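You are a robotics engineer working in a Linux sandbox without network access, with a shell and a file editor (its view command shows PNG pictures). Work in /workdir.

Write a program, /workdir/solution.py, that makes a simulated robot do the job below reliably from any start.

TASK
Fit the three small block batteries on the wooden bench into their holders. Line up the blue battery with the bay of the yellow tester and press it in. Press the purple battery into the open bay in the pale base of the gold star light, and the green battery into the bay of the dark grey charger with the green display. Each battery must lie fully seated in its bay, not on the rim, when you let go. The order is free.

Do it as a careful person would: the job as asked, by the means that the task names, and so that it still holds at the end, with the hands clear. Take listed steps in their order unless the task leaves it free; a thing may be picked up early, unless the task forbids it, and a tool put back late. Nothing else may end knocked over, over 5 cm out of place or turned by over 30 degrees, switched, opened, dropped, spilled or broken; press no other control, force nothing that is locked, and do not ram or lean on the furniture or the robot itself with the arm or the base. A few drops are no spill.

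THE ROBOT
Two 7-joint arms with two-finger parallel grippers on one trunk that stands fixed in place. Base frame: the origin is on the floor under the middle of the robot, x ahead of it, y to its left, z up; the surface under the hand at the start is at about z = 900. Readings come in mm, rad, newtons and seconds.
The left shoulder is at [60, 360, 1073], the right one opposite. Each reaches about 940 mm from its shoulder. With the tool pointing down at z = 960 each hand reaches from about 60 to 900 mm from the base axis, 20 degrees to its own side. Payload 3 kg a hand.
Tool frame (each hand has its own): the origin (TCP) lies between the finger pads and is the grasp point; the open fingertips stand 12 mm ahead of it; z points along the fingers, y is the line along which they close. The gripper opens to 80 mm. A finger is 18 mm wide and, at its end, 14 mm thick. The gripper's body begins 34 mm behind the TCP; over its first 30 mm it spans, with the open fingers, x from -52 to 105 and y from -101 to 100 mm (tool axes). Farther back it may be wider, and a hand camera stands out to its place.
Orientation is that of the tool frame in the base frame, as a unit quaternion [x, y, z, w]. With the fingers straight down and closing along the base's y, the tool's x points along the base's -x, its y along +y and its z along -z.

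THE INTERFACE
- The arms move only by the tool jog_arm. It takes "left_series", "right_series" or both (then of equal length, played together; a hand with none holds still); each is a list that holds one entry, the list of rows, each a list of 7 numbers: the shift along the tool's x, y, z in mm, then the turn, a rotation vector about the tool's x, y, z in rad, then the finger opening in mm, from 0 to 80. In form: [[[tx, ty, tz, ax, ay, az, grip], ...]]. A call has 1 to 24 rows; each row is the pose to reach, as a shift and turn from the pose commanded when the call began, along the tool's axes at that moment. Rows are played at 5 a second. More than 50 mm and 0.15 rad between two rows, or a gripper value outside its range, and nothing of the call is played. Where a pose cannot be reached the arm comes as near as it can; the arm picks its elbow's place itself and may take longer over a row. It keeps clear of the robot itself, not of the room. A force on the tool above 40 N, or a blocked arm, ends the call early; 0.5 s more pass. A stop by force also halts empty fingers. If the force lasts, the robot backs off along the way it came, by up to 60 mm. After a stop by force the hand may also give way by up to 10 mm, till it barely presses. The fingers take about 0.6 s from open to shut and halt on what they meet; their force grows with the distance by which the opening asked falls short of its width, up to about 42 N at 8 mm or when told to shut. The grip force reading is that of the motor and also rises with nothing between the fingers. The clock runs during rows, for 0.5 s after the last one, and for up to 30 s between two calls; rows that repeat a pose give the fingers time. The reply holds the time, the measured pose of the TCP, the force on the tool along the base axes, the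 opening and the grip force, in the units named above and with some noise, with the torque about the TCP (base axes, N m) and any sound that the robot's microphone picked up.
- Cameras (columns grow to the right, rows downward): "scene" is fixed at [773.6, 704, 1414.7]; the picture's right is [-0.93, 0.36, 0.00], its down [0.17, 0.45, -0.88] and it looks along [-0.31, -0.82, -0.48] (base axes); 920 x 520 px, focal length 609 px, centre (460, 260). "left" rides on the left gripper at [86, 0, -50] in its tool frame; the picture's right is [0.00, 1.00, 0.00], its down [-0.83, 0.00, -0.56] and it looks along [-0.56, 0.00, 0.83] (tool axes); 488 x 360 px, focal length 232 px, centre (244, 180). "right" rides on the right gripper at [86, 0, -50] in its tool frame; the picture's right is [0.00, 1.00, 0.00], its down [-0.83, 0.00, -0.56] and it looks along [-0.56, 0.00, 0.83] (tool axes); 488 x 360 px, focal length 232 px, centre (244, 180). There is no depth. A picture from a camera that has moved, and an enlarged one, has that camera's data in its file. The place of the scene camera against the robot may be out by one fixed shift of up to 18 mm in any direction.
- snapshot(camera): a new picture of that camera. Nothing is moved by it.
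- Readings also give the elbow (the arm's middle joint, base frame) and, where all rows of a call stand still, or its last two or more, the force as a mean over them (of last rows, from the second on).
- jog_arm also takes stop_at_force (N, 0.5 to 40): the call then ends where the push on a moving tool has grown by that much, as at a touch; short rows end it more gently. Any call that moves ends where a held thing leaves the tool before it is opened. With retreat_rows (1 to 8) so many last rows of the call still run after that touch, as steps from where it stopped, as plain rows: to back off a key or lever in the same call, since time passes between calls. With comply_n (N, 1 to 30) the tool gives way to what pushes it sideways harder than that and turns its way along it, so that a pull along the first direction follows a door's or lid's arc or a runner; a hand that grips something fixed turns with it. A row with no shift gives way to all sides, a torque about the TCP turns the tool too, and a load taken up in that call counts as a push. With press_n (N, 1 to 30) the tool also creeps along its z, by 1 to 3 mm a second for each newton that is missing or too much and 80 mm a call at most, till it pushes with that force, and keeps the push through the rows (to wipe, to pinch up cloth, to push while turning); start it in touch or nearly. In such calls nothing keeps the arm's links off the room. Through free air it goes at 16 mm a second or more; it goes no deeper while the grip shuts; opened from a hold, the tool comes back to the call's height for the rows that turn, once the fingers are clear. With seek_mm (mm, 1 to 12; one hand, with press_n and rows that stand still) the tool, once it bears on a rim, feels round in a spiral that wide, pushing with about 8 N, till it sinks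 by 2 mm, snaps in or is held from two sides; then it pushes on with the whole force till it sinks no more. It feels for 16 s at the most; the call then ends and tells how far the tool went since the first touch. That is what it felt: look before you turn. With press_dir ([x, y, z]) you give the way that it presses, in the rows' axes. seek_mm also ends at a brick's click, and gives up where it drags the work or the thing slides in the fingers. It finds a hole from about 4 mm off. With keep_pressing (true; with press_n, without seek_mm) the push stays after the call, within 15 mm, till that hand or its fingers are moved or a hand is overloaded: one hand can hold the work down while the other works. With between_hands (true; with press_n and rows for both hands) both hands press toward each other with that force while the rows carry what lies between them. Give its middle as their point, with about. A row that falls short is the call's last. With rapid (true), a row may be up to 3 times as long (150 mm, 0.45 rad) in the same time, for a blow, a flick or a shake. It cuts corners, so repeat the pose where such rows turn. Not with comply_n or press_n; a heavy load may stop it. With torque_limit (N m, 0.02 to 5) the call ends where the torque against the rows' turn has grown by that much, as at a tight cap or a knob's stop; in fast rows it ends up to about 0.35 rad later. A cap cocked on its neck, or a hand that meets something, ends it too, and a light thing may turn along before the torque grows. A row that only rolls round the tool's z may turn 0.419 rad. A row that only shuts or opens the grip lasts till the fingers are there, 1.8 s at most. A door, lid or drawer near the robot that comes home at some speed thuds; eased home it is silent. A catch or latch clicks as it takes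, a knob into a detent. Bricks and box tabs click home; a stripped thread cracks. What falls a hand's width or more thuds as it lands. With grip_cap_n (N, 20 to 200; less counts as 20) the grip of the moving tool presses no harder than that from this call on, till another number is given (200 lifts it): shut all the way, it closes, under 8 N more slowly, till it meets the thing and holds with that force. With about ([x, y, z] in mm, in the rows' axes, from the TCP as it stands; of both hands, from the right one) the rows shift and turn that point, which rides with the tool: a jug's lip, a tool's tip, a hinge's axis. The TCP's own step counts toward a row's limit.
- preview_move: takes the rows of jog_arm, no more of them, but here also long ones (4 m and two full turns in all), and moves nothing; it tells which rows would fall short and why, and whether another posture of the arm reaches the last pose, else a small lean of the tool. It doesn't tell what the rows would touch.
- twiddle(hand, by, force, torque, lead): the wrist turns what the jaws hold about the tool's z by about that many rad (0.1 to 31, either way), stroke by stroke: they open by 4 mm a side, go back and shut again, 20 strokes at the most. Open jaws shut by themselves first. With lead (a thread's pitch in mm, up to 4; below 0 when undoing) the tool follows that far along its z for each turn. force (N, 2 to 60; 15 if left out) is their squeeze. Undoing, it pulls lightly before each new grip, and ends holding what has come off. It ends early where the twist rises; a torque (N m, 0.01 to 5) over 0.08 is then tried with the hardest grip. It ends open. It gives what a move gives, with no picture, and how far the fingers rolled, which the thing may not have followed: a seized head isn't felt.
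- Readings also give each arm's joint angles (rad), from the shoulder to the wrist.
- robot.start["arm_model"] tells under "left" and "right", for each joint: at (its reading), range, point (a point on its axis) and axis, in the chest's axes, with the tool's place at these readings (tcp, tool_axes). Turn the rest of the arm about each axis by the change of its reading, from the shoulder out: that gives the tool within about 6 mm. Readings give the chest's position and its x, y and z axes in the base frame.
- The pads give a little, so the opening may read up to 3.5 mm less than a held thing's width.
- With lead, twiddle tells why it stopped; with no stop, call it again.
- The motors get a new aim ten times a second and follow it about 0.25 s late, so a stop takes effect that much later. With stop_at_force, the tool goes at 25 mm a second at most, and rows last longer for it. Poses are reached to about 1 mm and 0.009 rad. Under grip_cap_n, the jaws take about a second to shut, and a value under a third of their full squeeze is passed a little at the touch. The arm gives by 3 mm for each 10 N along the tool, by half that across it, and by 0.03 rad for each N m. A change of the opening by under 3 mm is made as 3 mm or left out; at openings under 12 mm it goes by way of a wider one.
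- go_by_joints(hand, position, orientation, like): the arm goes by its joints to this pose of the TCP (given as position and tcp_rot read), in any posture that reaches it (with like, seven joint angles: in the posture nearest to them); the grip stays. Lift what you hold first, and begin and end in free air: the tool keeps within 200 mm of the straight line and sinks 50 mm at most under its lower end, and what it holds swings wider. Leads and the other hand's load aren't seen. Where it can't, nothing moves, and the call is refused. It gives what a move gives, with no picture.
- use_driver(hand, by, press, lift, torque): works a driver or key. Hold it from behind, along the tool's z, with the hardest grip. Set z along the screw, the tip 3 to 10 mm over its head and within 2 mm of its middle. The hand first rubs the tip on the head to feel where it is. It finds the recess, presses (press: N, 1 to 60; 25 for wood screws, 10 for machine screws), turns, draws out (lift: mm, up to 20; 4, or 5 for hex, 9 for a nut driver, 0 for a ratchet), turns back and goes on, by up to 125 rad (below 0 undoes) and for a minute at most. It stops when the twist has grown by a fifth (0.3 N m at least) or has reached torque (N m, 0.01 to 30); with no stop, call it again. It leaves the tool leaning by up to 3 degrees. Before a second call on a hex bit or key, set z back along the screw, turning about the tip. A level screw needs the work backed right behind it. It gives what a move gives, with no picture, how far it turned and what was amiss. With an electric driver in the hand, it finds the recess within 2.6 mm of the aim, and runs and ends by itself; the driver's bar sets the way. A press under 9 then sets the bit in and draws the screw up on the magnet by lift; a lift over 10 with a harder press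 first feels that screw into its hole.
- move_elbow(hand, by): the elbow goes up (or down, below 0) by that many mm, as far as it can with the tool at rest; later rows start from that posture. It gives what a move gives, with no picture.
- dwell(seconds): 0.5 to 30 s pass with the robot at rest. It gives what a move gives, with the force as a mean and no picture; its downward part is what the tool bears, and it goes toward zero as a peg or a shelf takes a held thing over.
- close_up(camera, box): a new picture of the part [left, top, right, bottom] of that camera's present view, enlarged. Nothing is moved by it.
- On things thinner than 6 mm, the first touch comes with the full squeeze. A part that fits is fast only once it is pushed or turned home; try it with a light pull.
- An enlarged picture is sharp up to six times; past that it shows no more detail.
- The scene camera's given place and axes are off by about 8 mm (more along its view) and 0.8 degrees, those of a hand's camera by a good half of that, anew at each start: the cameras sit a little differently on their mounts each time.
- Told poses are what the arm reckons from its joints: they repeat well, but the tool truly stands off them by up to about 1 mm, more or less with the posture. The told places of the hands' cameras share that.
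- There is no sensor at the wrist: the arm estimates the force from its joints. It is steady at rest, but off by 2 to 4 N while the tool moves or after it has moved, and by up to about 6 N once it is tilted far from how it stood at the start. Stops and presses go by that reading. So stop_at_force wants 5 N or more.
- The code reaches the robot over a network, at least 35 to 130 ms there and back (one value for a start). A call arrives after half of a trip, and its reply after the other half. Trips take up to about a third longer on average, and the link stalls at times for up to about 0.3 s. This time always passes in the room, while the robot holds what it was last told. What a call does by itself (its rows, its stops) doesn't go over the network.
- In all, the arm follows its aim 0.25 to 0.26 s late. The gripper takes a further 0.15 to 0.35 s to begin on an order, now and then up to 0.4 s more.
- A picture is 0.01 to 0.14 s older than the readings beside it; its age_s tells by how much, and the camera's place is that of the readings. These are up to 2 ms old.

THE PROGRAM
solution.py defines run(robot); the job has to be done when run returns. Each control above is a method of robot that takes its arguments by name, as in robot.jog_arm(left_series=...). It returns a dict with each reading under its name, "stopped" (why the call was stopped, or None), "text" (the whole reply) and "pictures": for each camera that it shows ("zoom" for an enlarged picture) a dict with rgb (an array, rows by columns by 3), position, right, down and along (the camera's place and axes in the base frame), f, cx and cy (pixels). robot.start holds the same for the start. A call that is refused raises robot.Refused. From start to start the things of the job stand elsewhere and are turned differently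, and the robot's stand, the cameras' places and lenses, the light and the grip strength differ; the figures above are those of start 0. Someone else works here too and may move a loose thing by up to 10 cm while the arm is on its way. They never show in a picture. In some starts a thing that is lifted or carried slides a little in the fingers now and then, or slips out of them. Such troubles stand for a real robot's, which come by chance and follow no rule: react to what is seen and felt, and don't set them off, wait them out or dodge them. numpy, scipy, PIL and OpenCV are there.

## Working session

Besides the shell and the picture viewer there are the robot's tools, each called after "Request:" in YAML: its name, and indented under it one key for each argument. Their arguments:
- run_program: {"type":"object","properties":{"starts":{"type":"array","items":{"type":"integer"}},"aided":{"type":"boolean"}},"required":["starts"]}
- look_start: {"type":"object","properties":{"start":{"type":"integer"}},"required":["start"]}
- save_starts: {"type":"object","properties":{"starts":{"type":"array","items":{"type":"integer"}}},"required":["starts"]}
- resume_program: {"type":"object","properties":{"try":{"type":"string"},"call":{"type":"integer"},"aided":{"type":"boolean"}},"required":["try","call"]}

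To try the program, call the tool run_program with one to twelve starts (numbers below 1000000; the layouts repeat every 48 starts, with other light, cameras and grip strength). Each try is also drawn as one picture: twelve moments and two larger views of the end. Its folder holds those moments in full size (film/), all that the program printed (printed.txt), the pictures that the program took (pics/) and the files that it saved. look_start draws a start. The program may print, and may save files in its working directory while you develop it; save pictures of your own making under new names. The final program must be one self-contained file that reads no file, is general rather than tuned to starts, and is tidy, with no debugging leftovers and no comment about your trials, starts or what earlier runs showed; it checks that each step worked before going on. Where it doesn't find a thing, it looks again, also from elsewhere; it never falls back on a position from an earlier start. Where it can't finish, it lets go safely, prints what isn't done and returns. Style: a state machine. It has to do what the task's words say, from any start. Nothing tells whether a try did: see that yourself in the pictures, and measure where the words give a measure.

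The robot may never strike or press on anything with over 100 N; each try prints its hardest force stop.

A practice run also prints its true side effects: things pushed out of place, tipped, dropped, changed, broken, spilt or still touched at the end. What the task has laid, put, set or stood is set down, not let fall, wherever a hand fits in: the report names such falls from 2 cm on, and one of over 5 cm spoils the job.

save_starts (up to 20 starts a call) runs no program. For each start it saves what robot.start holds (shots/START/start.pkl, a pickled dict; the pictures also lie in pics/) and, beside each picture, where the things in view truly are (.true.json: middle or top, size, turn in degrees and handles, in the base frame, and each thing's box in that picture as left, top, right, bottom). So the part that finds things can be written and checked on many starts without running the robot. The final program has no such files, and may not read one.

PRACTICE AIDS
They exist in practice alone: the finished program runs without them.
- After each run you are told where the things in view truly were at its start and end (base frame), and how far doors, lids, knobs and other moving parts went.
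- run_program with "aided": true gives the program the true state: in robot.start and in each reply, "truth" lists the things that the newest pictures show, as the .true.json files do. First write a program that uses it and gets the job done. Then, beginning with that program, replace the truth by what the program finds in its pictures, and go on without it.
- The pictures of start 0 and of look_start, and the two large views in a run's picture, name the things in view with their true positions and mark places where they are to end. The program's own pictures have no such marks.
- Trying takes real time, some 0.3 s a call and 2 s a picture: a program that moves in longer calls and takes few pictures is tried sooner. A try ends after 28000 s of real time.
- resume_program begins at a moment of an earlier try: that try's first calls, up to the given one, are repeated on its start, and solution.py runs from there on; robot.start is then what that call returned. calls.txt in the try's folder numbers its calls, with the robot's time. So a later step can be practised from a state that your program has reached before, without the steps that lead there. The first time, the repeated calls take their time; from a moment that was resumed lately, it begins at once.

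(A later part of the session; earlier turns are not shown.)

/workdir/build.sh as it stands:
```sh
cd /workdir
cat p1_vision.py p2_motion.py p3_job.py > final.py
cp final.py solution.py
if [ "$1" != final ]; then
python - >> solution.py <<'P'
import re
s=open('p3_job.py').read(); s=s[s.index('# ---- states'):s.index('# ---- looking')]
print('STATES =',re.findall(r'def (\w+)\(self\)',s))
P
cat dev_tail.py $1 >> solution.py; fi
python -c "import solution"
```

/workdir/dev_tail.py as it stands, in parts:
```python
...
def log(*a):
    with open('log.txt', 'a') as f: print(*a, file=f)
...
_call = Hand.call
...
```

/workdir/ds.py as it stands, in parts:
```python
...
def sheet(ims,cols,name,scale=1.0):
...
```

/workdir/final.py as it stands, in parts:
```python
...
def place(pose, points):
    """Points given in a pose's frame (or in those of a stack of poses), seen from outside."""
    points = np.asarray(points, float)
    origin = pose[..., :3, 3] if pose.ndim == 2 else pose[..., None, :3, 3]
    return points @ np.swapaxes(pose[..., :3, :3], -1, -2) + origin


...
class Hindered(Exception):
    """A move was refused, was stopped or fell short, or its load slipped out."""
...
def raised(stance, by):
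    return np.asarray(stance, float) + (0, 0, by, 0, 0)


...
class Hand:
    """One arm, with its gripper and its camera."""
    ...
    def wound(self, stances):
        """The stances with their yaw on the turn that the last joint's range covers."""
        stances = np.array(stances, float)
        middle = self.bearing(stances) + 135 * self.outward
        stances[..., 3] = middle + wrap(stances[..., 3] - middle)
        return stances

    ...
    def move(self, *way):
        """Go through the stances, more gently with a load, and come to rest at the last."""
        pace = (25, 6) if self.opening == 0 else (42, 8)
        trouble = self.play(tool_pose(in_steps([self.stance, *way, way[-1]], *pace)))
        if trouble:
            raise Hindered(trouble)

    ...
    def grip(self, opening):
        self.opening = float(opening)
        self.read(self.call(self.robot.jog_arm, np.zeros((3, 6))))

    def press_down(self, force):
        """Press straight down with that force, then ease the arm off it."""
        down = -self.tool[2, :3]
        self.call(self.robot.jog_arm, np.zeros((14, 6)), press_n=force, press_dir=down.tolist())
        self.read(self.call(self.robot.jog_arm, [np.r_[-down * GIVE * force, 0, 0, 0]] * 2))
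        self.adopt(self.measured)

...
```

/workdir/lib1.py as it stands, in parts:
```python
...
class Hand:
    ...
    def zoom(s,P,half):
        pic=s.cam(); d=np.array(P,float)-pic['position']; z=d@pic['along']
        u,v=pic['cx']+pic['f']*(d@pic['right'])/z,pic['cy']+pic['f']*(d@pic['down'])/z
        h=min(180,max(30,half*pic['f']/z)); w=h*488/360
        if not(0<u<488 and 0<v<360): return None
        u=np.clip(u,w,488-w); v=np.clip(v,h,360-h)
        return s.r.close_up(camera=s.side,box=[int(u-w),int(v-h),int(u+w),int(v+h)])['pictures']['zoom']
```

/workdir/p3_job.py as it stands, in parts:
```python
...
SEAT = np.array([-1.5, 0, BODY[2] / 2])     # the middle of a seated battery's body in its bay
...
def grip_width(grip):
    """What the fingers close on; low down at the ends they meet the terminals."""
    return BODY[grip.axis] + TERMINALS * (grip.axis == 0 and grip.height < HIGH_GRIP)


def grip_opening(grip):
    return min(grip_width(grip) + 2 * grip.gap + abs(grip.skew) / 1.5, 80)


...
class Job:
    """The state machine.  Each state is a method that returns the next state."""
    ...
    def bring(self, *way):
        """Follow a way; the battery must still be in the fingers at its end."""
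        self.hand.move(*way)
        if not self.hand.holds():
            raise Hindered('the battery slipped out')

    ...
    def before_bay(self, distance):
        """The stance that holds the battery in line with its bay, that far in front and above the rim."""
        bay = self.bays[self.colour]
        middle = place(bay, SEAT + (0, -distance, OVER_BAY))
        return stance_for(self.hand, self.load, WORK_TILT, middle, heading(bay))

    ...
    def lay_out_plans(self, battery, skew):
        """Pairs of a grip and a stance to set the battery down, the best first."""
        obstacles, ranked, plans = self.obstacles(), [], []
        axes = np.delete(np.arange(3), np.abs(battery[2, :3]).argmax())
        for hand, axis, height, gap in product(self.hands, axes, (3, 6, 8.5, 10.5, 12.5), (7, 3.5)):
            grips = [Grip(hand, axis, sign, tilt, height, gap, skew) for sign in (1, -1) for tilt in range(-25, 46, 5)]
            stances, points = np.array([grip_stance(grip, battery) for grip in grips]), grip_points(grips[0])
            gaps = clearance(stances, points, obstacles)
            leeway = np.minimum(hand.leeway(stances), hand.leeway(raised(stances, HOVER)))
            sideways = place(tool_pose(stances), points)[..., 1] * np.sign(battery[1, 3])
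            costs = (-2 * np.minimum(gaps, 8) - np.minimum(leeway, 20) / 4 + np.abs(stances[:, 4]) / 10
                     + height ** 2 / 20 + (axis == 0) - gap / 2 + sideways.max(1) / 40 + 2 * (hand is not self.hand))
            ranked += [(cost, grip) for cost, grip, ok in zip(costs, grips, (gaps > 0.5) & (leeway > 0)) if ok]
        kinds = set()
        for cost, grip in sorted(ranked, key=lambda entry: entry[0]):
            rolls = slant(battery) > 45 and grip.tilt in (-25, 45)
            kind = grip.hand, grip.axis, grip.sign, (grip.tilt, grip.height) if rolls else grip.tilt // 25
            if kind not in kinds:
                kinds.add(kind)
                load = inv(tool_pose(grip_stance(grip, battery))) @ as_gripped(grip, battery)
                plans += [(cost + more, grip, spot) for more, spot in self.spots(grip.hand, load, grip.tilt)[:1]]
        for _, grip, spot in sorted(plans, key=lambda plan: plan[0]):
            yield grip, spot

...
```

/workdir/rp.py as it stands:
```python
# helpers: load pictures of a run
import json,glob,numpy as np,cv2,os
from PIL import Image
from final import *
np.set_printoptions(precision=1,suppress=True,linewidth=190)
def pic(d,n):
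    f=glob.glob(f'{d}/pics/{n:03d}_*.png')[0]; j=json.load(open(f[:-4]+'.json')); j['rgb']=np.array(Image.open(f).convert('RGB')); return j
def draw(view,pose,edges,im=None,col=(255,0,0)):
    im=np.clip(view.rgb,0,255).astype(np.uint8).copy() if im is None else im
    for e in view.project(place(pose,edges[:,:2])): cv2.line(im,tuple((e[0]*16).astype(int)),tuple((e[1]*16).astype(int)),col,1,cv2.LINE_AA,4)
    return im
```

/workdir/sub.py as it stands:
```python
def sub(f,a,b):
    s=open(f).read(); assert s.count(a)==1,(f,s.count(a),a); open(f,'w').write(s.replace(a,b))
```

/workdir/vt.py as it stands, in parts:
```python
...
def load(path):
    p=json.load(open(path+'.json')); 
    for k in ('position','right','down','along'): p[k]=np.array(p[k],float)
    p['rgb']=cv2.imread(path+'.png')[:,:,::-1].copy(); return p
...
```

Request:
run_program:
  starts: [2,40]

```text
start 2: the program ran to its end; ended at 627 s after 346 calls; force stops 0; side effects: none; picture: runs/023_start2/film.png
truly, at the start (base frame, mm): rechargeable battery middle [587.0, 89.0, 908.0], turned 57.0 degrees; battery tester bay top [853.0, 150.0, 930.0], turned -90.0 degrees; rechargeable battery middle [578.0, -441.0, 908.0], turned 134.0 degrees; star light battery bay top [843.0, -345.0, 922.0], turned -90.0 degrees; rechargeable battery middle [592.0, -34.0, 908.0], turned -66.0 degrees; battery charger bay top [830.0, -60.0, 932.0], turned -90.0 degrees; battery tester test key middle [762.0, 150.0, 931.0], slid to -0.0 (shut 0.0, open 2.0); battery tester middle [808.0, 150.0, 921.0], turned -90.0 degrees; battery charger middle [810.0, -60.0, 922.0], turned -90.0 degrees; bubble wand wheel middle [873.0, 470.0, 1060.0], turned to 0.0 degrees (shut 0.0, open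 360.0); hire bench first drawer middle [701.0, 342.0, 797.0], slid to 0.0 (shut 0.0, open 320.0)
truly, at the end (base frame, mm): rechargeable battery middle [854.0, 147.0, 939.0], turned -90.0 degrees; battery tester bay top [853.0, 147.0, 930.0], turned -91.0 degrees; rechargeable battery middle [842.0, -346.0, 931.0], turned -90.0 degrees; star light battery bay top [843.0, -346.0, 922.0], turned -90.0 degrees; rechargeable battery middle [831.0, -61.0, 941.0], turned -90.0 degrees; battery charger bay top [830.0, -61.0, 932.0], turned -90.0 degrees
truly, parts that move: battery tester test key slides from 0 (shut) to 2 (open) mm: -0 at the start, -0 to -0 on the way, -0 at the end; bubble wand wheel turns from 0 (shut) to 360 (open) degrees: 0 at the start, 0 to 0 on the way, 0 at the end; hire bench first drawer slides from 0 (shut) to 320 (open) mm: 0 at the start, 0 to 0 on the way, 0 at the end; star light battery lid turns from 0 (shut) to 85 (open) degrees: 85 at the start, 85 to 85 on the way, 85 at the end; star marquee light power switch slides from 0 (shut) to 2 (open) mm: -0 at the start, -0 to -0 on the way, -0 at the end; hire bench second drawer slides from 0 (shut) to 320 (open) mm: 0 at the start, 0 to 0 on the way, 0 at the end; mirror ball globe turns from 0 (shut) to 360 (open) degrees: -0 at the start, -0 to -0 on the way, -0 at the end

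start 40: the program ran to its end; ended at 666 s after 336 calls; force stops 0; side effects: none; picture: runs/023_start40/film.png
truly, at the start (base frame, mm): rechargeable battery middle [643.0, 60.0, 908.0], turned 36.0 degrees; battery tester bay top [903.0, 150.0, 930.0], turned -90.0 degrees; rechargeable battery middle [625.0, -114.0, 908.0], turned -78.0 degrees; star light battery bay top [893.0, -345.0, 922.0], turned -90.0 degrees; rechargeable battery middle [691.0, 130.0, 908.0], turned 99.0 degrees; battery charger bay top [880.0, -60.0, 932.0], turned -90.0 degrees; battery tester test key middle [812.0, 150.0, 931.0], slid to -0.0 (shut 0.0, open 2.0); star marquee light middle [928.0, -380.0, 1075.0], turned -90.0 degrees; bubble mix beaker middle [668.0, 550.0, 970.0], turned 180.0 degrees; star marquee light power switch middle [883.0, -440.0, 923.0], slid to -0.0 (shut 0.0, open 2.0); star light battery lid middle [930.0, -345.0, 954.0], turned to 85.0 degrees (shut 0.0, open 85.0); battery tester middle [858.0, 150.0, 921.0], turned -90.0 degrees
truly, at the end (base frame, mm): rechargeable battery middle [903.0, 148.0, 939.0], turned -90.0 degrees; battery tester bay top [903.0, 149.0, 930.0], turned -91.0 degrees; rechargeable battery middle [894.0, -346.0, 931.0], turned -90.0 degrees; star light battery bay top [893.0, -346.0, 922.0], turned -90.0 degrees; rechargeable battery middle [881.0, -61.0, 941.0], turned -90.0 degrees; battery charger bay top [880.0, -61.0, 932.0], turned -90.0 degrees; bubble mix beaker middle [668.0, 550.0, 970.0], turned 180.0 degrees
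truly, parts that move: battery tester test key slides from 0 (shut) to 2 (open) mm: -0 at the start, -0 to -0 on the way, -0 at the end; star marquee light power switch slides from 0 (shut) to 2 (open) mm: -0 at the start, -0 to -0 on the way, -0 at the end; star light battery lid turns from 0 (shut) to 85 (open) degrees: 85 at the start, 85 to 85 on the way, 85 at the end; bubble wand wheel turns from 0 (shut) to 360 (open) degrees: 0 at the start, 0 to 0 on the way, 0 at the end; bubble machine power switch slides from 0 (shut) to 2 (open) mm: -0 at the start, -0 to -0 on the way, -0 at the end; hire bench first drawer slides from 0 (shut) to 320 (open) mm: 0 at the start, 0 to 0 on the way, 0 at the end; hire bench second drawer slides from 0 (shut) to 320 (open) mm: 0 at the start, 0 to 0 on the way, 0 at the end
```

```bash
cd /workdir && python sm.py 'runs/023_*' 600; grep -h 'CRASH\|  grip\|  width' runs/023_*/log.txt | grep -v 'True\|43\.' | cut -c1-44 | sed 's/np.int64//' | tr '\n' ' ' | cut -c1-1200
```

```text
023_start2 SURVEY |BLUE L P A G w L P A G w LAY L P A G C (stop) <('stopped in row 11 (left hand): the held t> REC w L P |GREEN LAY LAY L P A G C bay? put_back set w SURVEY |PURPLE L P A G lay (stop) <('stopped in row 10 (right hand): the held > REC w L P A G lay (stop) <('stopped in row 18 (right hand): the held > REC w (stop) <('stopped in row 1 (right hand): the held t> REC w LAY L P A G C bay? put_back set w SURVEY |GREEN FIT |PURPLE FIT |BLUE FIT |rev fin u1
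023_start40 SURVEY |BLUE LAY LAY L P A G C bay? put_back set w SURVEY |GREEN LAY LAY L P A G C bay? put_back set w SURVEY |PURPLE LAY LAY L P A G C bay? put_back set w SURVEY |BLUE FIT |GREEN FIT |PURPLE FIT |rev fin u1
   grip left ((0), 1, 0, 3, 7, 30) f    width 79.8 0.0    grip left ((0), 1, 0, 3, 7, 30) f    width 79.8 0.0    grip left ((0), 1, 0, 3, 7, 0) fo    width 47.4 30.1    grip right ((1), -1, 0, 3, 7, -30    width 25.5 30.1    grip right ((1), -1, 0, 3, 7, -30    width 25.5 30.2    grip right ((1), 1, 0, 3, 7, 15)     width 25.2 29.9    grip right ((1), 1, 0, 3, 7, 15)     width 25.5 30.1    grip right ((1), 1, 0, 3, 7, 0) f    width 25.5 29.9    width 42.9 30.0    grip left ((1), 1, 0, 3, 7, 30) f    width 25.6 21.6    grip left ((1), 1, 0, 3, 7, 30) f    width 25.5 21.8    grip left ((1), 1, 0, 3, 7, -30)     width 25.5 22.3    grip left ((1), -1, 0, 3, 7, -30)    width 25.5 22.5    grip right ((1), 1, 0, 3, 7, 15)     width 25.5 22.1    grip right ((1), 1, 0, 3, 7, 15)     width 25.5 21.9 
```

```bash
cd /workdir && python - <<'E'
from sub import sub
f='p3_job.py'
sub(f,"    return min(grip_width(grip) + 2 * grip.gap + abs(grip.skew) / 1.5, 80)\n","    return grip_width(grip) + 2 * grip.gap + abs(grip.skew) / 1.5\n")
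sub(f,"        axes = np.delete(np.arange(3), np.abs(battery[2, :3]).argmax())\n","        axes = [axis for axis in ((1, 2) if skew else (0, 1, 2)) if axis != np.abs(battery[2, :3]).argmax()]\n")
E
cat > x_drop.py <<'E'

_line = Job.line_up; _seen = Counter()
DROPS = [dict(blue=(34, 12), green=(78, 20), purple=(45, 8)), dict(blue=(92, 0), green=(34, 10), purple=(20, 34)),
         dict(blue=(120, 20), green=(60, 4), purple=(55, 12)), dict(blue=(60, 5), green=(88, 15), purple=(38, 4))]
def line_up(self):
    k = int(self.hands[0].robot.start['left_position'][0] * 10 + self.hands[0].robot.start['right_position'][1] * 10) % 4
    k = {853150: 0, 903150: 1, 803150: 2, 853200: 3}.get(int(round(self.bays['blue'][0, 3] - 3, -1) + 3) * 1000 + int(round(self.bays['blue'][1, 3], -1)), k)
    n = _seen[self.colour]
    if n < 2:
        _seen[self.colour] += 1
        d = DROPS[k][self.colour][n]
        self.bring(self.before_bay(d) + (0, (2, -3)[n], 0, 0, 0))
        log('XX drop', self.colour, d)
        self.hand.grip(60); self.hand.move(raised(self.hand.stance, 14)); self.hand.grip(0)
        raise Hindered('drop%d' % d)
    return _line(self)
Job.line_up = line_up
E
sh build.sh x_drop.py
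```

```text
(no output)
```

Request:
run_program:
  starts: [5,40,26,17]

```text
start 5: the program ran to its end; ended at 636 s after 361 calls; force stops 0; side effects: battery was not pressed home; picture: runs/024_start5/film.png
truly, at the start (base frame, mm): rechargeable battery middle [649.0, 292.0, 908.0], turned 28.0 degrees; battery tester bay top [853.0, 150.0, 930.0], turned -90.0 degrees; rechargeable battery middle [533.0, -251.0, 908.0], turned 108.0 degrees; star light battery bay top [843.0, -345.0, 922.0], turned -90.0 degrees; rechargeable battery middle [676.0, 9.0, 908.0], turned -172.0 degrees; battery charger bay top [830.0, -60.0, 932.0], turned -90.0 degrees; battery tester test key middle [762.0, 150.0, 931.0], slid to -0.0 (shut 0.0, open 2.0); battery tester middle [808.0, 150.0, 921.0], turned -90.0 degrees; bubble machine power switch middle [938.0, 410.0, 1103.0], slid to -0.0 (shut 0.0, open 2.0); bubble wand wheel middle [873.0, 470.0, 1060.0], turned to 0.0 degrees (shut 0.0, open 360.0); bubble mix beaker middle [618.0, 550.0, 970.0], turned 180.0 degrees; bubble feed cup middle [843.0, 470.0, 951.0], turned 180.0 degrees; hire bench first drawer middle [701.0, 342.0, 797.0], slid to 0.0 (shut 0.0, open 320.0); battery charger middle [810.0, -60.0, 922.0], turned -90.0 degrees
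truly, at the end (base frame, mm): rechargeable battery middle [854.0, 147.0, 939.0], turned -91.0 degrees; battery tester bay top [854.0, 147.0, 930.0], turned -91.0 degrees; rechargeable battery middle [843.0, -346.0, 931.0], turned -90.0 degrees; star light battery bay top [843.0, -346.0, 922.0], turned -90.0 degrees; rechargeable battery middle [741.0, -58.0, 913.0], turned -90.0 degrees; battery charger bay top [830.0, -60.0, 932.0], turned -90.0 degrees; bubble mix beaker middle [618.0, 550.0, 970.0], turned 180.0 degrees
truly, parts that move: battery tester test key slides from 0 (shut) to 2 (open) mm: -0 at the start, -0 to -0 on the way, -0 at the end; bubble machine power switch slides from 0 (shut) to 2 (open) mm: -0 at the start, -0 to -0 on the way, -0 at the end; bubble wand wheel turns from 0 (shut) to 360 (open) degrees: 0 at the start, 0 to 0 on the way, 0 at the end; hire bench first drawer slides from 0 (shut) to 320 (open) mm: 0 at the start, 0 to 0 on the way, 0 at the end; star light battery lid turns from 0 (shut) to 85 (open) degrees: 85 at the start, 85 to 85 on the way, 85 at the end; star marquee light power switch slides from 0 (shut) to 2 (open) mm: -0 at the start, -0 to -0 on the way, -0 at the end; hire bench second drawer slides from 0 (shut) to 320 (open) mm: 0 at the start, 0 to 0 on the way, 0 at the end; mirror ball globe turns from 0 (shut) to 360 (open) degrees: -0 at the start, -0 to -0 on the way, -0 at the end
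Not done: the green battery is not seated in the charger; every try to grip and fit it failed.

start 40: the program ran to its end; ended at 585 s after 376 calls; force stops 0; side effects: none; picture: runs/024_start40/film.png
truly, at the start (base frame, mm): rechargeable battery middle [643.0, 60.0, 908.0], turned 36.0 degrees; battery tester bay top [903.0, 150.0, 930.0], turned -90.0 degrees; rechargeable battery middle [625.0, -114.0, 908.0], turned -78.0 degrees; star light battery bay top [893.0, -345.0, 922.0], turned -90.0 degrees; rechargeable battery middle [691.0, 130.0, 908.0], turned 99.0 degrees; battery charger bay top [880.0, -60.0, 932.0], turned -90.0 degrees; battery tester test key middle [812.0, 150.0, 931.0], slid to -0.0 (shut 0.0, open 2.0); star marquee light middle [928.0, -380.0, 1075.0], turned -90.0 degrees; bubble mix beaker middle [668.0, 550.0, 970.0], turned 180.0 degrees; star marquee light power switch middle [883.0, -440.0, 923.0], slid to -0.0 (shut 0.0, open 2.0); star light battery lid middle [930.0, -345.0, 954.0], turned to 85.0 degrees (shut 0.0, open 85.0); battery tester middle [858.0, 150.0, 921.0], turned -90.0 degrees
truly, at the end (base frame, mm): rechargeable battery middle [904.0, 148.0, 939.0], turned -90.0 degrees; battery tester bay top [903.0, 148.0, 930.0], turned -91.0 degrees; rechargeable battery middle [893.0, -347.0, 931.0], turned -90.0 degrees; star light battery bay top [893.0, -346.0, 922.0], turned -90.0 degrees; rechargeable battery middle [881.0, -62.0, 941.0], turned -90.0 degrees; battery charger bay top [881.0, -62.0, 932.0], turned -91.0 degrees; bubble mix beaker middle [668.0, 550.0, 970.0], turned 180.0 degrees
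truly, parts that move: battery tester test key slides from 0 (shut) to 2 (open) mm: -0 at the start, -0 to -0 on the way, -0 at the end; star marquee light power switch slides from 0 (shut) to 2 (open) mm: -0 at the start, -0 to -0 on the way, -0 at the end; star light battery lid turns from 0 (shut) to 85 (open) degrees: 85 at the start, 85 to 85 on the way, 85 at the end; bubble wand wheel turns from 0 (shut) to 360 (open) degrees: 0 at the start, 0 to 0 on the way, 0 at the end; bubble machine power switch slides from 0 (shut) to 2 (open) mm: -0 at the start, -0 to -0 on the way, -0 at the end; hire bench first drawer slides from 0 (shut) to 320 (open) mm: 0 at the start, 0 to 0 on the way, 0 at the end; hire bench second drawer slides from 0 (shut) to 320 (open) mm: 0 at the start, 0 to 0 on the way, 0 at the end

start 26: the program ran to its end; ended at 862 s after 497 calls; force stops 0; side effects: battery was not pressed home; picture: runs/024_start26/film.png
truly, at the start (base frame, mm): rechargeable battery middle [626.0, 272.0, 908.0], turned 69.0 degrees; battery tester bay top [803.0, 150.0, 930.0], turned -90.0 degrees; rechargeable battery middle [552.0, -409.0, 908.0], turned -145.0 degrees; star light battery bay top [793.0, -345.0, 922.0], turned -90.0 degrees; rechargeable battery middle [550.0, -54.0, 908.0], turned 1.0 degrees; battery charger bay top [780.0, -60.0, 932.0], turned -90.0 degrees; battery tester test key middle [712.0, 150.0, 931.0], slid to -0.0 (shut 0.0, open 2.0); battery tester middle [758.0, 150.0, 921.0], turned -90.0 degrees; star light battery lid middle [830.0, -345.0, 954.0], turned to 85.0 degrees (shut 0.0, open 85.0); bubble wand wheel middle [823.0, 470.0, 1060.0], turned to 0.0 degrees (shut 0.0, open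 360.0); bubble machine power switch middle [888.0, 410.0, 1103.0], slid to -0.0 (shut 0.0, open 2.0); star marquee light middle [828.0, -380.0, 1075.0], turned -90.0 degrees; hire bench second drawer middle [651.0, -193.0, 797.0], slid to 0.0 (shut 0.0, open 320.0); battery charger middle [760.0, -60.0, 922.0], turned -90.0 degrees; star marquee light power switch middle [783.0, -440.0, 923.0], slid to -0.0 (shut 0.0, open 2.0); bubble mix beaker middle [568.0, 550.0, 970.0], turned 180.0 degrees
truly, at the end (base frame, mm): rechargeable battery middle [674.0, 150.0, 913.0], turned -90.0 degrees; battery tester bay top [803.0, 150.0, 930.0], turned -90.0 degrees; rechargeable battery middle [795.0, -342.0, 931.0], turned -92.0 degrees; star light battery bay top [795.0, -342.0, 922.0], turned -92.0 degrees; rechargeable battery middle [779.0, -62.0, 941.0], turned -89.0 degrees; battery charger bay top [781.0, -62.0, 932.0], turned -91.0 degrees; bubble mix beaker middle [568.0, 550.0, 970.0], turned 180.0 degrees; bubble wand wheel middle [823.0, 470.0, 1060.0], turned to 0.0 degrees (shut 0.0, open 360.0); star marquee light power switch middle [782.0, -436.0, 923.0], slid to -0.0 (shut 0.0, open 2.0); battery tester test key middle [712.0, 150.0, 931.0], slid to -0.0 (shut 0.0, open 2.0); bubble feed cup middle [793.0, 470.0, 951.0], turned 180.0 degrees; star marquee light middle [829.0, -378.0, 1075.0], turned -92.0 degrees; bubble machine power switch middle [888.0, 410.0, 1103.0], slid to -0.0 (shut 0.0, open 2.0)
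truly, parts that move: battery tester test key slides from 0 (shut) to 2 (open) mm: -0 at the start, -0 to -0 on the way, -0 at the end; star light battery lid turns from 0 (shut) to 85 (open) degrees: 85 at the start, 85 to 85 on the way, 85 at the end; bubble wand wheel turns from 0 (shut) to 360 (open) degrees: 0 at the start, 0 to 0 on the way, 0 at the end; bubble machine power switch slides from 0 (shut) to 2 (open) mm: -0 at the start, -0 to -0 on the way, -0 at the end; hire bench second drawer slides from 0 (shut) to 320 (open) mm: 0 at the start, 0 to 0 on the way, 0 at the end; star marquee light power switch slides from 0 (shut) to 2 (open) mm: -0 at the start, -0 to -0 on the way, -0 at the end
Not done: the blue battery is not seated in the yellow tester; every try to grip and fit it failed.

start 17: the program ran to its end; ended at 638 s after 455 calls; force stops 0; side effects: none; picture: runs/024_start17/film.png
truly, at the start (base frame, mm): rechargeable battery middle [581.0, -27.0, 908.0], turned -71.0 degrees; battery tester bay top [853.0, 200.0, 930.0], turned -90.0 degrees; rechargeable battery middle [612.0, -249.0, 908.0], turned 4.0 degrees; star light battery bay top [843.0, -295.0, 922.0], turned -90.0 degrees; rechargeable battery middle [594.0, -123.0, 908.0], turned -178.0 degrees; battery charger bay top [830.0, -10.0, 932.0], turned -90.0 degrees; battery tester test key middle [762.0, 200.0, 931.0], slid to -0.0 (shut 0.0, open 2.0); battery tester middle [808.0, 200.0, 921.0], turned -90.0 degrees; star marquee light power switch middle [833.0, -390.0, 923.0], slid to -0.0 (shut 0.0, open 2.0); battery charger middle [810.0, -10.0, 922.0], turned -90.0 degrees; star marquee light middle [878.0, -330.0, 1075.0], turned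 -90.0 degrees; star light battery lid middle [881.0, -295.0, 954.0], turned to 85.0 degrees (shut 0.0, open 85.0); bubble wand wheel middle [873.0, 520.0, 1060.0], turned to 0.0 degrees (shut 0.0, open 360.0)
truly, at the end (base frame, mm): rechargeable battery middle [854.0, 199.0, 939.0], turned -90.0 degrees; battery tester bay top [853.0, 199.0, 930.0], turned -91.0 degrees; rechargeable battery middle [844.0, -297.0, 931.0], turned -90.0 degrees; star light battery bay top [843.0, -296.0, 922.0], turned -90.0 degrees; rechargeable battery middle [801.0, -15.0, 943.0], turned -90.0 degrees; battery charger bay top [830.0, -10.0, 932.0], turned -90.0 degrees; battery tester test key middle [762.0, 200.0, 931.0], slid to -0.0 (shut 0.0, open 2.0)
truly, parts that move: battery tester test key slides from 0 (shut) to 2 (open) mm: -0 at the start, -0 to -0 on the way, -0 at the end; star marquee light power switch slides from 0 (shut) to 2 (open) mm: -0 at the start, -0 to -0 on the way, -0 at the end; star light battery lid turns from 0 (shut) to 85 (open) degrees: 85 at the start, 85 to 85 on the way, 85 at the end; bubble wand wheel turns from 0 (shut) to 360 (open) degrees: 0 at the start, 0 to 0 on the way, 0 at the end; hire bench second drawer slides from 0 (shut) to 320 (open) mm: 0 at the start, 0 to 0 on the way, 0 at the end; mirror ball globe turns from 0 (shut) to 360 (open) degrees: -0 at the start, -0 to -0 on the way, -0 at the end
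Not done: the green battery is not seated in the charger; every try to grip and fit it failed.
```

```bash
cd /workdir && python sm.py 'runs/024_*' 900 | sed "s/<('stopped in row [0-9]* ([a-z]* hand): the held[^>]*> REC w/SLIP/g"
```

```text
024_start17 SURVEY |BLUE L P A G C REC w L P A bat? w L L P A G C REC w ok notseated P A G lay set w FIT |GREEN LAY L P A G C REC w L bay? P A G lay set w LAY L P A G C REC w { L bat? }* L |PURPLE LAY L P A G C REC w L P A G C REC w ok notseated P A G lay set w FIT |rev fin u0
024_start26 SURVEY |BLUE LAY L P A bat? w L L P A G C REC w L P |GREEN LAY L P A G C REC w L P A G C (stop) SLIP L L P A G C (stop) SLIP L P A G C REC w ok notseated P A G lay (stop) SLIP ok notseated P A G C line ins chk |PURPLE L P A G lay (stop) SLIP L L P A G C REC w L LAY L P A G lay (stop) <('stopped in row 18 (right hand): the arm w> REC lay set w LAY LAY L P A G lay set (stop) w L P A G lay (stop) <('stopped in row 18 (right hand): the arm w> REC lay set w LAY L P A G C REC w FIT |BLUE { L P }* L |rev fin u1
024_start40 SURVEY |BLUE LAY L P A bat? w L LAY L P A G C REC w L P A G C REC w ok notseated P A G lay set w FIT |GREEN LAY L P A G C REC w L P A G C REC w ok notseated P A G lay set w FIT |PURPLE L P A G C REC w LAY L P A G C REC w FIT |rev fin u0
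024_start5 SURVEY |BLUE LAY L P A G C REC w L P A G C REC w L P A G C line (stop) SLIP FIT |GREEN LAY L P A G C REC w L bay? P |PURPLE LAY L P A G C REC w L LAY L P A G lay (stop) SLIP LAY L P A G C (stop) REC w L FIT |GREEN { L bay? P }* L |rev fin u0
```

```bash
cd /workdir && for s in 5 26 17 40; do echo == $s; grep -B3 -A2 '^   press' runs/024_start$s/log.txt | grep 'press\|seated\|== insert\|STOP' | cut -c1-90; done; grep -A6 'drop green 15' runs/024_start17/log.txt | cut -c1-120; grep -n -B2 -A2 'the arm w' runs/024_start26/log.txt | cut -c1-330 | head -8; grep -B3 STOP runs/024_start5/log.txt | tail -4 | cut -c1-300
```

```text
== 5
== insert blue left [818.  150.4 974.2   0.2  42.2] [ 0.3  0.6 -0.1  1.7 -0.7  0.2 -2.2]
   press [854.0, 150.1, 956.6] [-3.1, 3.9, 12.7] 43.4
   seated True [ 2.1  0.5 -1.4]
== insert purple right [ 807.5 -344.2  964.2   -0.1   42.1] [-0.1  0.6  0.   1.9 -0.5 -0. 
   press [843.9, -344.4, 948.9] [0.8, 1.4, 11.7] 43.4
   seated True [ 1.1 -0.1 -1.7]
== 26
== insert green right [746.7 -58.1 975.8   0.4  42.1] [ 0.7  0.5 -0.4  1.8 -0.7  0.2 -2. ]
   press [780.1, -59.9, 959.6] [0.2, -3.2, 11.2] 42.9
   seated True [ 1.3 -0.   0.6]
== insert purple right [ 761.4 -336.2  967.2   -1.5   42.2] [-0.1  0.4  0.1  2.  -1.1 -0. 
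   press [795.2, -340.0, 949.1] [-1.6, -1.3, 12.4] 42.9
   seated True [ 1.2 -0.1 -1.8]
== 17
== insert blue left [817.5 201.1 974.5   0.6  41.7] [-0.1  0.6  0.4  1.7 -1.1  0.3 -2.1]
   press [854.1, 199.8, 957.9] [-3.3, 1.4, 11.1] 43.0
   seated True [ 1.9  0.6 -1.7]
== insert purple right [ 806.2 -294.3  965.     0.3   41.9] [-0.2  0.6  0.3  1.8 -1.   0.1
   press [843.9, -294.7, 950.0] [-1.2, 0.6, 12.6] 43.0
   seated True [ 0.9  1.1 -1.3]
== 40
== insert blue left [867.7 151.3 973.2   0.1  42. ] [ 0.2  0.8  0.1  1.4 -0.7  0.3 -2.3]
   press [904.5, 149.8, 957.5] [-0.3, 0.5, 12.0] 43.3
   seated True [ 1.9 -0.2 -1.3]
== insert green right [845.2 -57.2 976.3   0.2  42.1] [ 0.2  0.8  0.3  1.3 -1.   0.5 -2.1]
   press [880.6, -59.5, 960.4] [-0.7, -1.0, 11.4] 43.3
   seated True [ 1.8  0.3 -1.4]
== insert purple right [ 858.2 -342.   966.3    0.    42.1] [-0.3  0.7  0.4  1.6 -0.9  0.2
   press [894.0, -344.5, 949.7] [-0.3, -0.3, 11.5] 43.3
   seated True [ 1.5  0.1 -2.2]
XX drop green 15
== recover green right [813.1 -10.4 988.2   0.3  42. ] [ 0.1  0.8  0.4  1.4 -1.1  0.6 -2. ]
== withdraw green right [813.1 -10.4 988.2   0.3  42. ] [ 0.1  0.8  0.4  1.4 -1.1  0.6 -2. ]
== locate green right [ 813.1  -10.4 1018.2    0.3   42. ] [ 0.1  0.8  0.5  1.4 -1.1  0.6 -2. ]
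   bat None  guess [792.3  -7.7 939.5] yaw 108.0 sl 0.0
== locate green right [ 755.3  -37.1 1051.    25.2   20.2] [-0.2  0.7  0.9  1.4 -0.7  0.9 -2.8]
   bat None  guess [792.   -7.7 939.5] yaw 108.0 sl 0.0
206-   width 47.2 42.1
207-== lay_out purple right [ 678.7 -351.3  925.5 -179.8  -25. ] [-0.3  0.3  0.3  2.2 -0.4  0.2  0.3]
208:   STOP stopped in row 18 (right hand): the arm was blocked; the commanded pose is now the measured one [639.0, -347.3, 931.9] [2.1, -0.3, -2.2] 47.2 clock: 507.3 left_position: [449.3, 378.9, 1190.4] left_tcp_rot: [-0.002, 1.0, 0.001, -0.002] left_force: [-0.3, 0.5, -1.3] left_wrist_torque: [-0.18, -0.04, -0
209:   HINDERED Hindered('stopped in row 18 (right hand): the arm was blocked; the commanded pose is now the measured one')
210-== recover purple right [ 639.  -347.3  931.9 -179.7   45. ] [-0.2  0.8  0.3  1.2 -0.2  1.9  0.1]
211-== lay_out purple right [ 639.  -347.3  931.9 -179.7   45. ] [-0.2  0.8  0.3  1.2 -0.2  1.9  0.1]
--
255-   width 47.2 41.8
   width 43.0 20.5
== carry purple right [ 725.6 -346.8  925.9    0.2   42.2] [ 0.2  0.5 -0.3  2.2 -0.6 -0.2 -2.6]
   bay [ 841.3 -345.9  921.8] yaw -89.9 sl 0.0 
   STOP stopped in row 7 (right hand): the held thing left the tool; the commanded pose is now the measured one [833.9, -347.1, 964.8] [-0.9, -0.2, -1.3] 30.4 clock: 534.8 left_position: [451.2, 381.4, 1189.9] left_tcp_rot: [-0.003, 1.0, -0.001, -0.002] left_force: [0.8, -0.7, 0.7] left_wrist_torque
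```

```bash
cd /workdir && python - <<'E'
from rp import *; from ds import sheet
ims=[]
for d,k in (('runs/024_start17',-8),('runs/024_start5',-1),('runs/024_start26',-1)):
    fs=sorted(glob.glob(d+'/pics/*zoom.png')); 
    if d.endswith('17'):
        fs=[f for f in fs if norm(np.array(json.load(open(f[:-4]+'.json'))['position'])-(800,-15,1130))<45]; k=-3
    print(fs[k]); ims.append(np.array(Image.open(fs[k]).convert('RGB')))
sheet(ims,3,'a.png',0.8)
E
```

```text
runs/024_start17/pics/367_zoom.png
runs/024_start5/pics/395_zoom.png
runs/024_start26/pics/536_zoom.png
```

View /workdir/v/a.png

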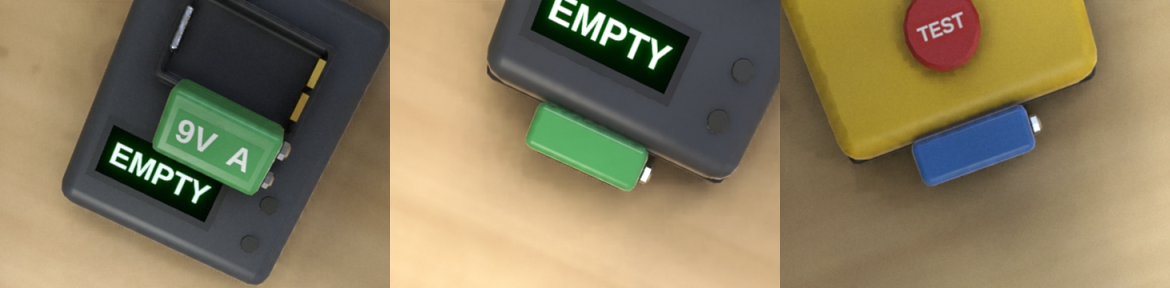

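```bash
cd /workdir && cat > x_press.py <<'E'

_c3 = Hand.call
def _call3(self, control, steps, **o):
    r = _c3(self, control, steps, **o)
    t = r['text']
    if 'press_n' in o or any(w in t.lower() for w in ('click', 'sound', 'thud', 'snap', 'heard')):
        log('XX text', ' | '.join(l for l in t.split('\n') if not l.startswith(('left_', 'right_', 'chest', 'clock')))[:300])
    return r
Hand.call = _call3
_press = Hand.press_down; _ins = Job.insert; _check = Job.check
MODE = {}
def mode(job):
    k = {853150: 0, 903150: 1, 803150: 2}[int(round(job.bays['blue'][0, 3] - 3, -1) + 3) * 1000 + int(round(job.bays['blue'][1, 3], -1))]
    return [dict(blue='none', green='pull', purple='pull'), dict(blue='tip', green='tip', purple='tip'), dict(blue='4', green='4', purple='4')][k][job.colour]
def insert(self):
    m = mode(self); log('XX mode', m)
    def press(hand, force):
        if m in ('none', 'tip'): return
        _press(hand, 4 if m == '4' else force)
        if m == 'pull':
            up = hand.tool[2, :3]
            for k in range(4):
                r = _call(hand, hand.robot.jog_arm, [np.r_[up * 1.2, 0, 0, 0]] * 3); log('XX pull', r[hand.side + '_position'], r[hand.side + '_force'], r['stopped'])
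            _call(hand, hand.robot.jog_arm, [np.r_[-up * 4.2, 0, 0, 0]] * 3); _press(hand, force)
    Hand.press_down = press
    r = _ins(self); Hand.press_down = _press
    if m == 'tip' and r.__name__ == 'check':
        hand = self.hand; hand.grip(12)
        hand.move(hand.wound([*place(self.bays[self.colour], SEAT)[:2], self.bays[self.colour][2, 3] + 16.5 + 15 + 3, hand.stance[3], 42]))
        hand.press_down(15); hand.move(raised(hand.stance, 20)); hand.grip(60)
    return r
Job.insert = insert
E
sh build.sh x_press.py
```

```text
(no output)
```

Request:
run_program:
  starts: [6,40,35]

```text
start 6: the program ran to its end; ended at 370 s after 204 calls; force stops 0; side effects: none; picture: runs/025_start6/film.png
truly, at the start (base frame, mm): rechargeable battery middle [609.0, 209.0, 908.0], turned -14.0 degrees; battery tester bay top [853.0, 150.0, 930.0], turned -90.0 degrees; rechargeable battery middle [677.0, -326.0, 908.0], turned -158.0 degrees; star light battery bay top [843.0, -345.0, 922.0], turned -90.0 degrees; rechargeable battery middle [663.0, -114.0, 908.0], turned 92.0 degrees; battery charger bay top [830.0, -60.0, 932.0], turned -90.0 degrees; battery tester test key middle [762.0, 150.0, 931.0], slid to -0.0 (shut 0.0, open 2.0); battery tester middle [808.0, 150.0, 921.0], turned -90.0 degrees; bubble wand wheel middle [873.0, 470.0, 1060.0], turned to 0.0 degrees (shut 0.0, open 360.0); bubble machine power switch middle [938.0, 410.0, 1103.0], slid to -0.0 (shut 0.0, open 2.0); battery charger middle [810.0, -60.0, 922.0], turned -90.0 degrees; bubble mix beaker middle [618.0, 550.0, 970.0], turned 180.0 degrees
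truly, at the end (base frame, mm): rechargeable battery middle [853.0, 148.0, 939.0], turned -91.0 degrees; battery tester bay top [853.0, 148.0, 930.0], turned -91.0 degrees; rechargeable battery middle [844.0, -346.0, 931.0], turned -88.0 degrees; star light battery bay top [843.0, -346.0, 922.0], turned -90.0 degrees; rechargeable battery middle [830.0, -61.0, 941.0], turned -90.0 degrees; battery charger bay top [830.0, -61.0, 932.0], turned -90.0 degrees; bubble mix beaker middle [618.0, 550.0, 970.0], turned 180.0 degrees
truly, parts that move: battery tester test key slides from 0 (shut) to 2 (open) mm: -0 at the start, -0 to -0 on the way, -0 at the end; bubble wand wheel turns from 0 (shut) to 360 (open) degrees: 0 at the start, 0 to 0 on the way, 0 at the end; bubble machine power switch slides from 0 (shut) to 2 (open) mm: -0 at the start, -0 to -0 on the way, -0 at the end; hire bench first drawer slides from 0 (shut) to 320 (open) mm: 0 at the start, 0 to 0 on the way, 0 at the end; star light battery lid turns from 0 (shut) to 85 (open) degrees: 85 at the start, 85 to 85 on the way, 85 at the end; star marquee light power switch slides from 0 (shut) to 2 (open) mm: -0 at the start, -0 to -0 on the way, -0 at the end; hire bench second drawer slides from 0 (shut) to 320 (open) mm: 0 at the start, 0 to 0 on the way, 0 at the end

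start 40: the program ran to its end; ended at 311 s after 169 calls; force stops 0; side effects: none; picture: runs/025_start40/film.png
truly, at the start (base frame, mm): rechargeable battery middle [643.0, 60.0, 908.0], turned 36.0 degrees; battery tester bay top [903.0, 150.0, 930.0], turned -90.0 degrees; rechargeable battery middle [625.0, -114.0, 908.0], turned -78.0 degrees; star light battery bay top [893.0, -345.0, 922.0], turned -90.0 degrees; rechargeable battery middle [691.0, 130.0, 908.0], turned 99.0 degrees; battery charger bay top [880.0, -60.0, 932.0], turned -90.0 degrees; battery tester test key middle [812.0, 150.0, 931.0], slid to -0.0 (shut 0.0, open 2.0); star marquee light middle [928.0, -380.0, 1075.0], turned -90.0 degrees; bubble mix beaker middle [668.0, 550.0, 970.0], turned 180.0 degrees; star marquee light power switch middle [883.0, -440.0, 923.0], slid to -0.0 (shut 0.0, open 2.0); star light battery lid middle [930.0, -345.0, 954.0], turned to 85.0 degrees (shut 0.0, open 85.0); battery tester middle [858.0, 150.0, 921.0], turned -90.0 degrees
truly, at the end (base frame, mm): rechargeable battery middle [903.0, 148.0, 939.0], turned -91.0 degrees; battery tester bay top [903.0, 148.0, 930.0], turned -91.0 degrees; rechargeable battery middle [893.0, -346.0, 931.0], turned -90.0 degrees; star light battery bay top [893.0, -346.0, 922.0], turned -90.0 degrees; rechargeable battery middle [881.0, -61.0, 941.0], turned -90.0 degrees; battery charger bay top [880.0, -61.0, 932.0], turned -91.0 degrees; bubble mix beaker middle [668.0, 550.0, 970.0], turned 180.0 degrees
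truly, parts that move: battery tester test key slides from 0 (shut) to 2 (open) mm: -0 at the start, -0 to -0 on the way, -0 at the end; star marquee light power switch slides from 0 (shut) to 2 (open) mm: -0 at the start, -0 to -0 on the way, -0 at the end; star light battery lid turns from 0 (shut) to 85 (open) degrees: 85 at the start, 85 to 85 on the way, 85 at the end; bubble wand wheel turns from 0 (shut) to 360 (open) degrees: 0 at the start, 0 to 0 on the way, 0 at the end; bubble machine power switch slides from 0 (shut) to 2 (open) mm: -0 at the start, -0 to -0 on the way, -0 at the end; hire bench first drawer slides from 0 (shut) to 320 (open) mm: 0 at the start, 0 to 0 on the way, 0 at the end; hire bench second drawer slides from 0 (shut) to 320 (open) mm: 0 at the start, 0 to 0 on the way, 0 at the end

start 35: the program ran to its end; ended at 578 s after 308 calls; force stops 0; side effects: none; picture: runs/025_start35/film.png
truly, at the start (base frame, mm): rechargeable battery middle [565.0, 81.0, 908.0], turned 17.0 degrees; battery tester bay top [803.0, 150.0, 930.0], turned -90.0 degrees; rechargeable battery middle [605.0, -371.0, 908.0], turned 26.0 degrees; star light battery bay top [793.0, -345.0, 922.0], turned -90.0 degrees; rechargeable battery middle [524.0, 8.0, 908.0], turned -113.0 degrees; battery charger bay top [780.0, -60.0, 932.0], turned -90.0 degrees; star marquee light middle [828.0, -380.0, 1075.0], turned -90.0 degrees; star marquee light power switch middle [783.0, -440.0, 923.0], slid to -0.0 (shut 0.0, open 2.0); star light battery lid middle [831.0, -345.0, 954.0], turned to 85.0 degrees (shut 0.0, open 85.0); battery tester test key middle [712.0, 150.0, 931.0], slid to -0.0 (shut 0.0, open 2.0); battery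 tester middle [758.0, 150.0, 921.0], turned -90.0 degrees; hire bench second drawer middle [651.0, -193.0, 797.0], slid to 0.0 (shut 0.0, open 320.0)
truly, at the end (base frame, mm): rechargeable battery middle [804.0, 148.0, 939.0], turned -90.0 degrees; battery tester bay top [803.0, 148.0, 930.0], turned -91.0 degrees; rechargeable battery middle [793.0, -346.0, 931.0], turned -90.0 degrees; star light battery bay top [793.0, -345.0, 922.0], turned -90.0 degrees; rechargeable battery middle [781.0, -61.0, 941.0], turned -89.0 degrees; battery charger bay top [781.0, -61.0, 932.0], turned -91.0 degrees; star marquee light power switch middle [783.0, -440.0, 923.0], slid to -0.0 (shut 0.0, open 2.0); battery tester test key middle [712.0, 150.0, 931.0], slid to -0.0 (shut 0.0, open 2.0); star marquee light middle [828.0, -380.0, 1075.0], turned -90.0 degrees; star light battery lid middle [831.0, -345.0, 954.0], turned to 85.0 degrees (shut 0.0, open 85.0)
truly, parts that move: star marquee light power switch slides from 0 (shut) to 2 (open) mm: -0 at the start, -0 to -0 on the way, -0 at the end; star light battery lid turns from 0 (shut) to 85 (open) degrees: 85 at the start, 85 to 85 on the way, 85 at the end; battery tester test key slides from 0 (shut) to 2 (open) mm: -0 at the start, -0 to -0 on the way, -0 at the end; hire bench second drawer slides from 0 (shut) to 320 (open) mm: 0 at the start, 0 to 0 on the way, 0 at the end; bubble machine power switch slides from 0 (shut) to 2 (open) mm: -0 at the start, -0 to -0 on the way, -0 at the end; bubble wand wheel turns from 0 (shut) to 360 (open) degrees: 0 at the start, 0 to 0 on the way, 0 at the end; hire bench first drawer slides from 0 (shut) to 320 (open) mm: 0 at the start, 0 to 0 on the way, 0 at the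 end; mirror ball globe turns from 0 (shut) to 360 (open) degrees: -0 at the start, -0 to -0 on the way, -0 at the end
```

```bash
cd /workdir && for s in 6 40 35; do echo == $s; grep 'XX\|press\|seated' runs/025_start$s/log.txt | cut -c1-200; done
```

```text
== 6
XX mode none
   seated True [2.4 0.3 1.3]
   seated True [ 3.4  0.3 -0.3]
XX mode pull
   press [830.2, -59.3, 959.9] [-1.0, -0.7, 11.0] 43.0
XX text right joints allow a turn about the tool's z of: [5.236, -1.745]
XX pull [830.1, -59.2, 959.9] [-0.5, 0.0, 5.4] None
XX pull [830.2, -59.2, 959.9] [-0.5, 0.3, 3.8] None
XX pull [830.2, -59.2, 959.9] [0.1, 0.5, 2.0] None
XX pull [830.2, -59.3, 960.0] [0.0, 0.5, 0.2] None
   press [830.1, -58.9, 959.8] [-0.8, -0.8, 11.1] 43.0
XX text right joints allow a turn about the tool's z of: [5.236, -1.745]
   seated True [ 0.5 -0.3 -1.6]
   seated True [ 0.4  0.4 -0.3]
XX mode pull
   press [844.4, -345.0, 949.9] [0.3, 1.0, 11.7] 43.0
XX text right joints allow a turn about the tool's z of: [6.109, -1.396]
XX pull [843.9, -345.1, 950.0] [1.0, 1.3, 3.0] None
XX pull [843.9, -345.0, 950.0] [1.6, 1.0, 2.3] None
XX pull [843.9, -345.1, 950.2] [1.3, 0.9, 0.3] None
XX pull [843.7, -344.9, 951.1] [1.3, 1.0, -1.1] None
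   press [844.3, -344.9, 949.9] [1.0, 0.0, 11.7] 43.0
XX text right joints allow a turn about the tool's z of: [6.109, -1.396]
   seated True [ 0.8  0.3 -1.6]
   seated True [ 0.5  1.1 -1.3]
== 40
XX mode tip
   seated True [2.  0.2 0.7]
   press [902.7, 151.9, 962.9] [-1.8, 0.5, 14.5] 12.3
XX text left joints allow a turn about the tool's z of: [1.396, -5.236]
   seated True [ 1.7  0.6 -1. ]
XX mode tip
   seated True [1.  0.4 0.3]
   press [879.6, -57.4, 965.6] [-1.5, -2.8, 14.5] 11.6
XX text right joints allow a turn about the tool's z of: [5.236, -1.396]
   seated True [ 1.4  1.1 -0.8]
XX mode tip
   seated True [0.7 0.2 0.8]
   press [893.1, -342.6, 955.6] [2.0, -1.2, 14.4] 12.2
XX text right joints allow a turn about the tool's z of: [5.934, -1.222]
   seated True [ 0.6  0.6 -2. ]
== 35
XX mode 4
   press [803.6, 149.7, 957.9] [-1.8, 2.9, 3.0] 43.3
XX text left joints allow a turn about the tool's z of: [1.396, -5.585]
   seated True [ 2.6  0.3 -1.1]
   seated True [ 2.8  0.8 -0.6]
XX mode 4
   press [781.4, -59.5, 961.7] [-1.5, -2.4, 3.2] 42.9
XX text right joints allow a turn about the tool's z of: [5.411, -1.745]
   seated True [ 1.1  0.  -0.6]
   seated True [ 1.2  0.8 -1.1]
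XX mode 4
   press [794.2, -344.1, 949.2] [-1.9, -2.8, 3.2] 43.3
XX text right joints allow a turn about the tool's z of: [6.109, -1.571]
   seated True [ 0.4 -0.2 -0.5]
   seated True [ 0.7  0.3 -1.4]
```

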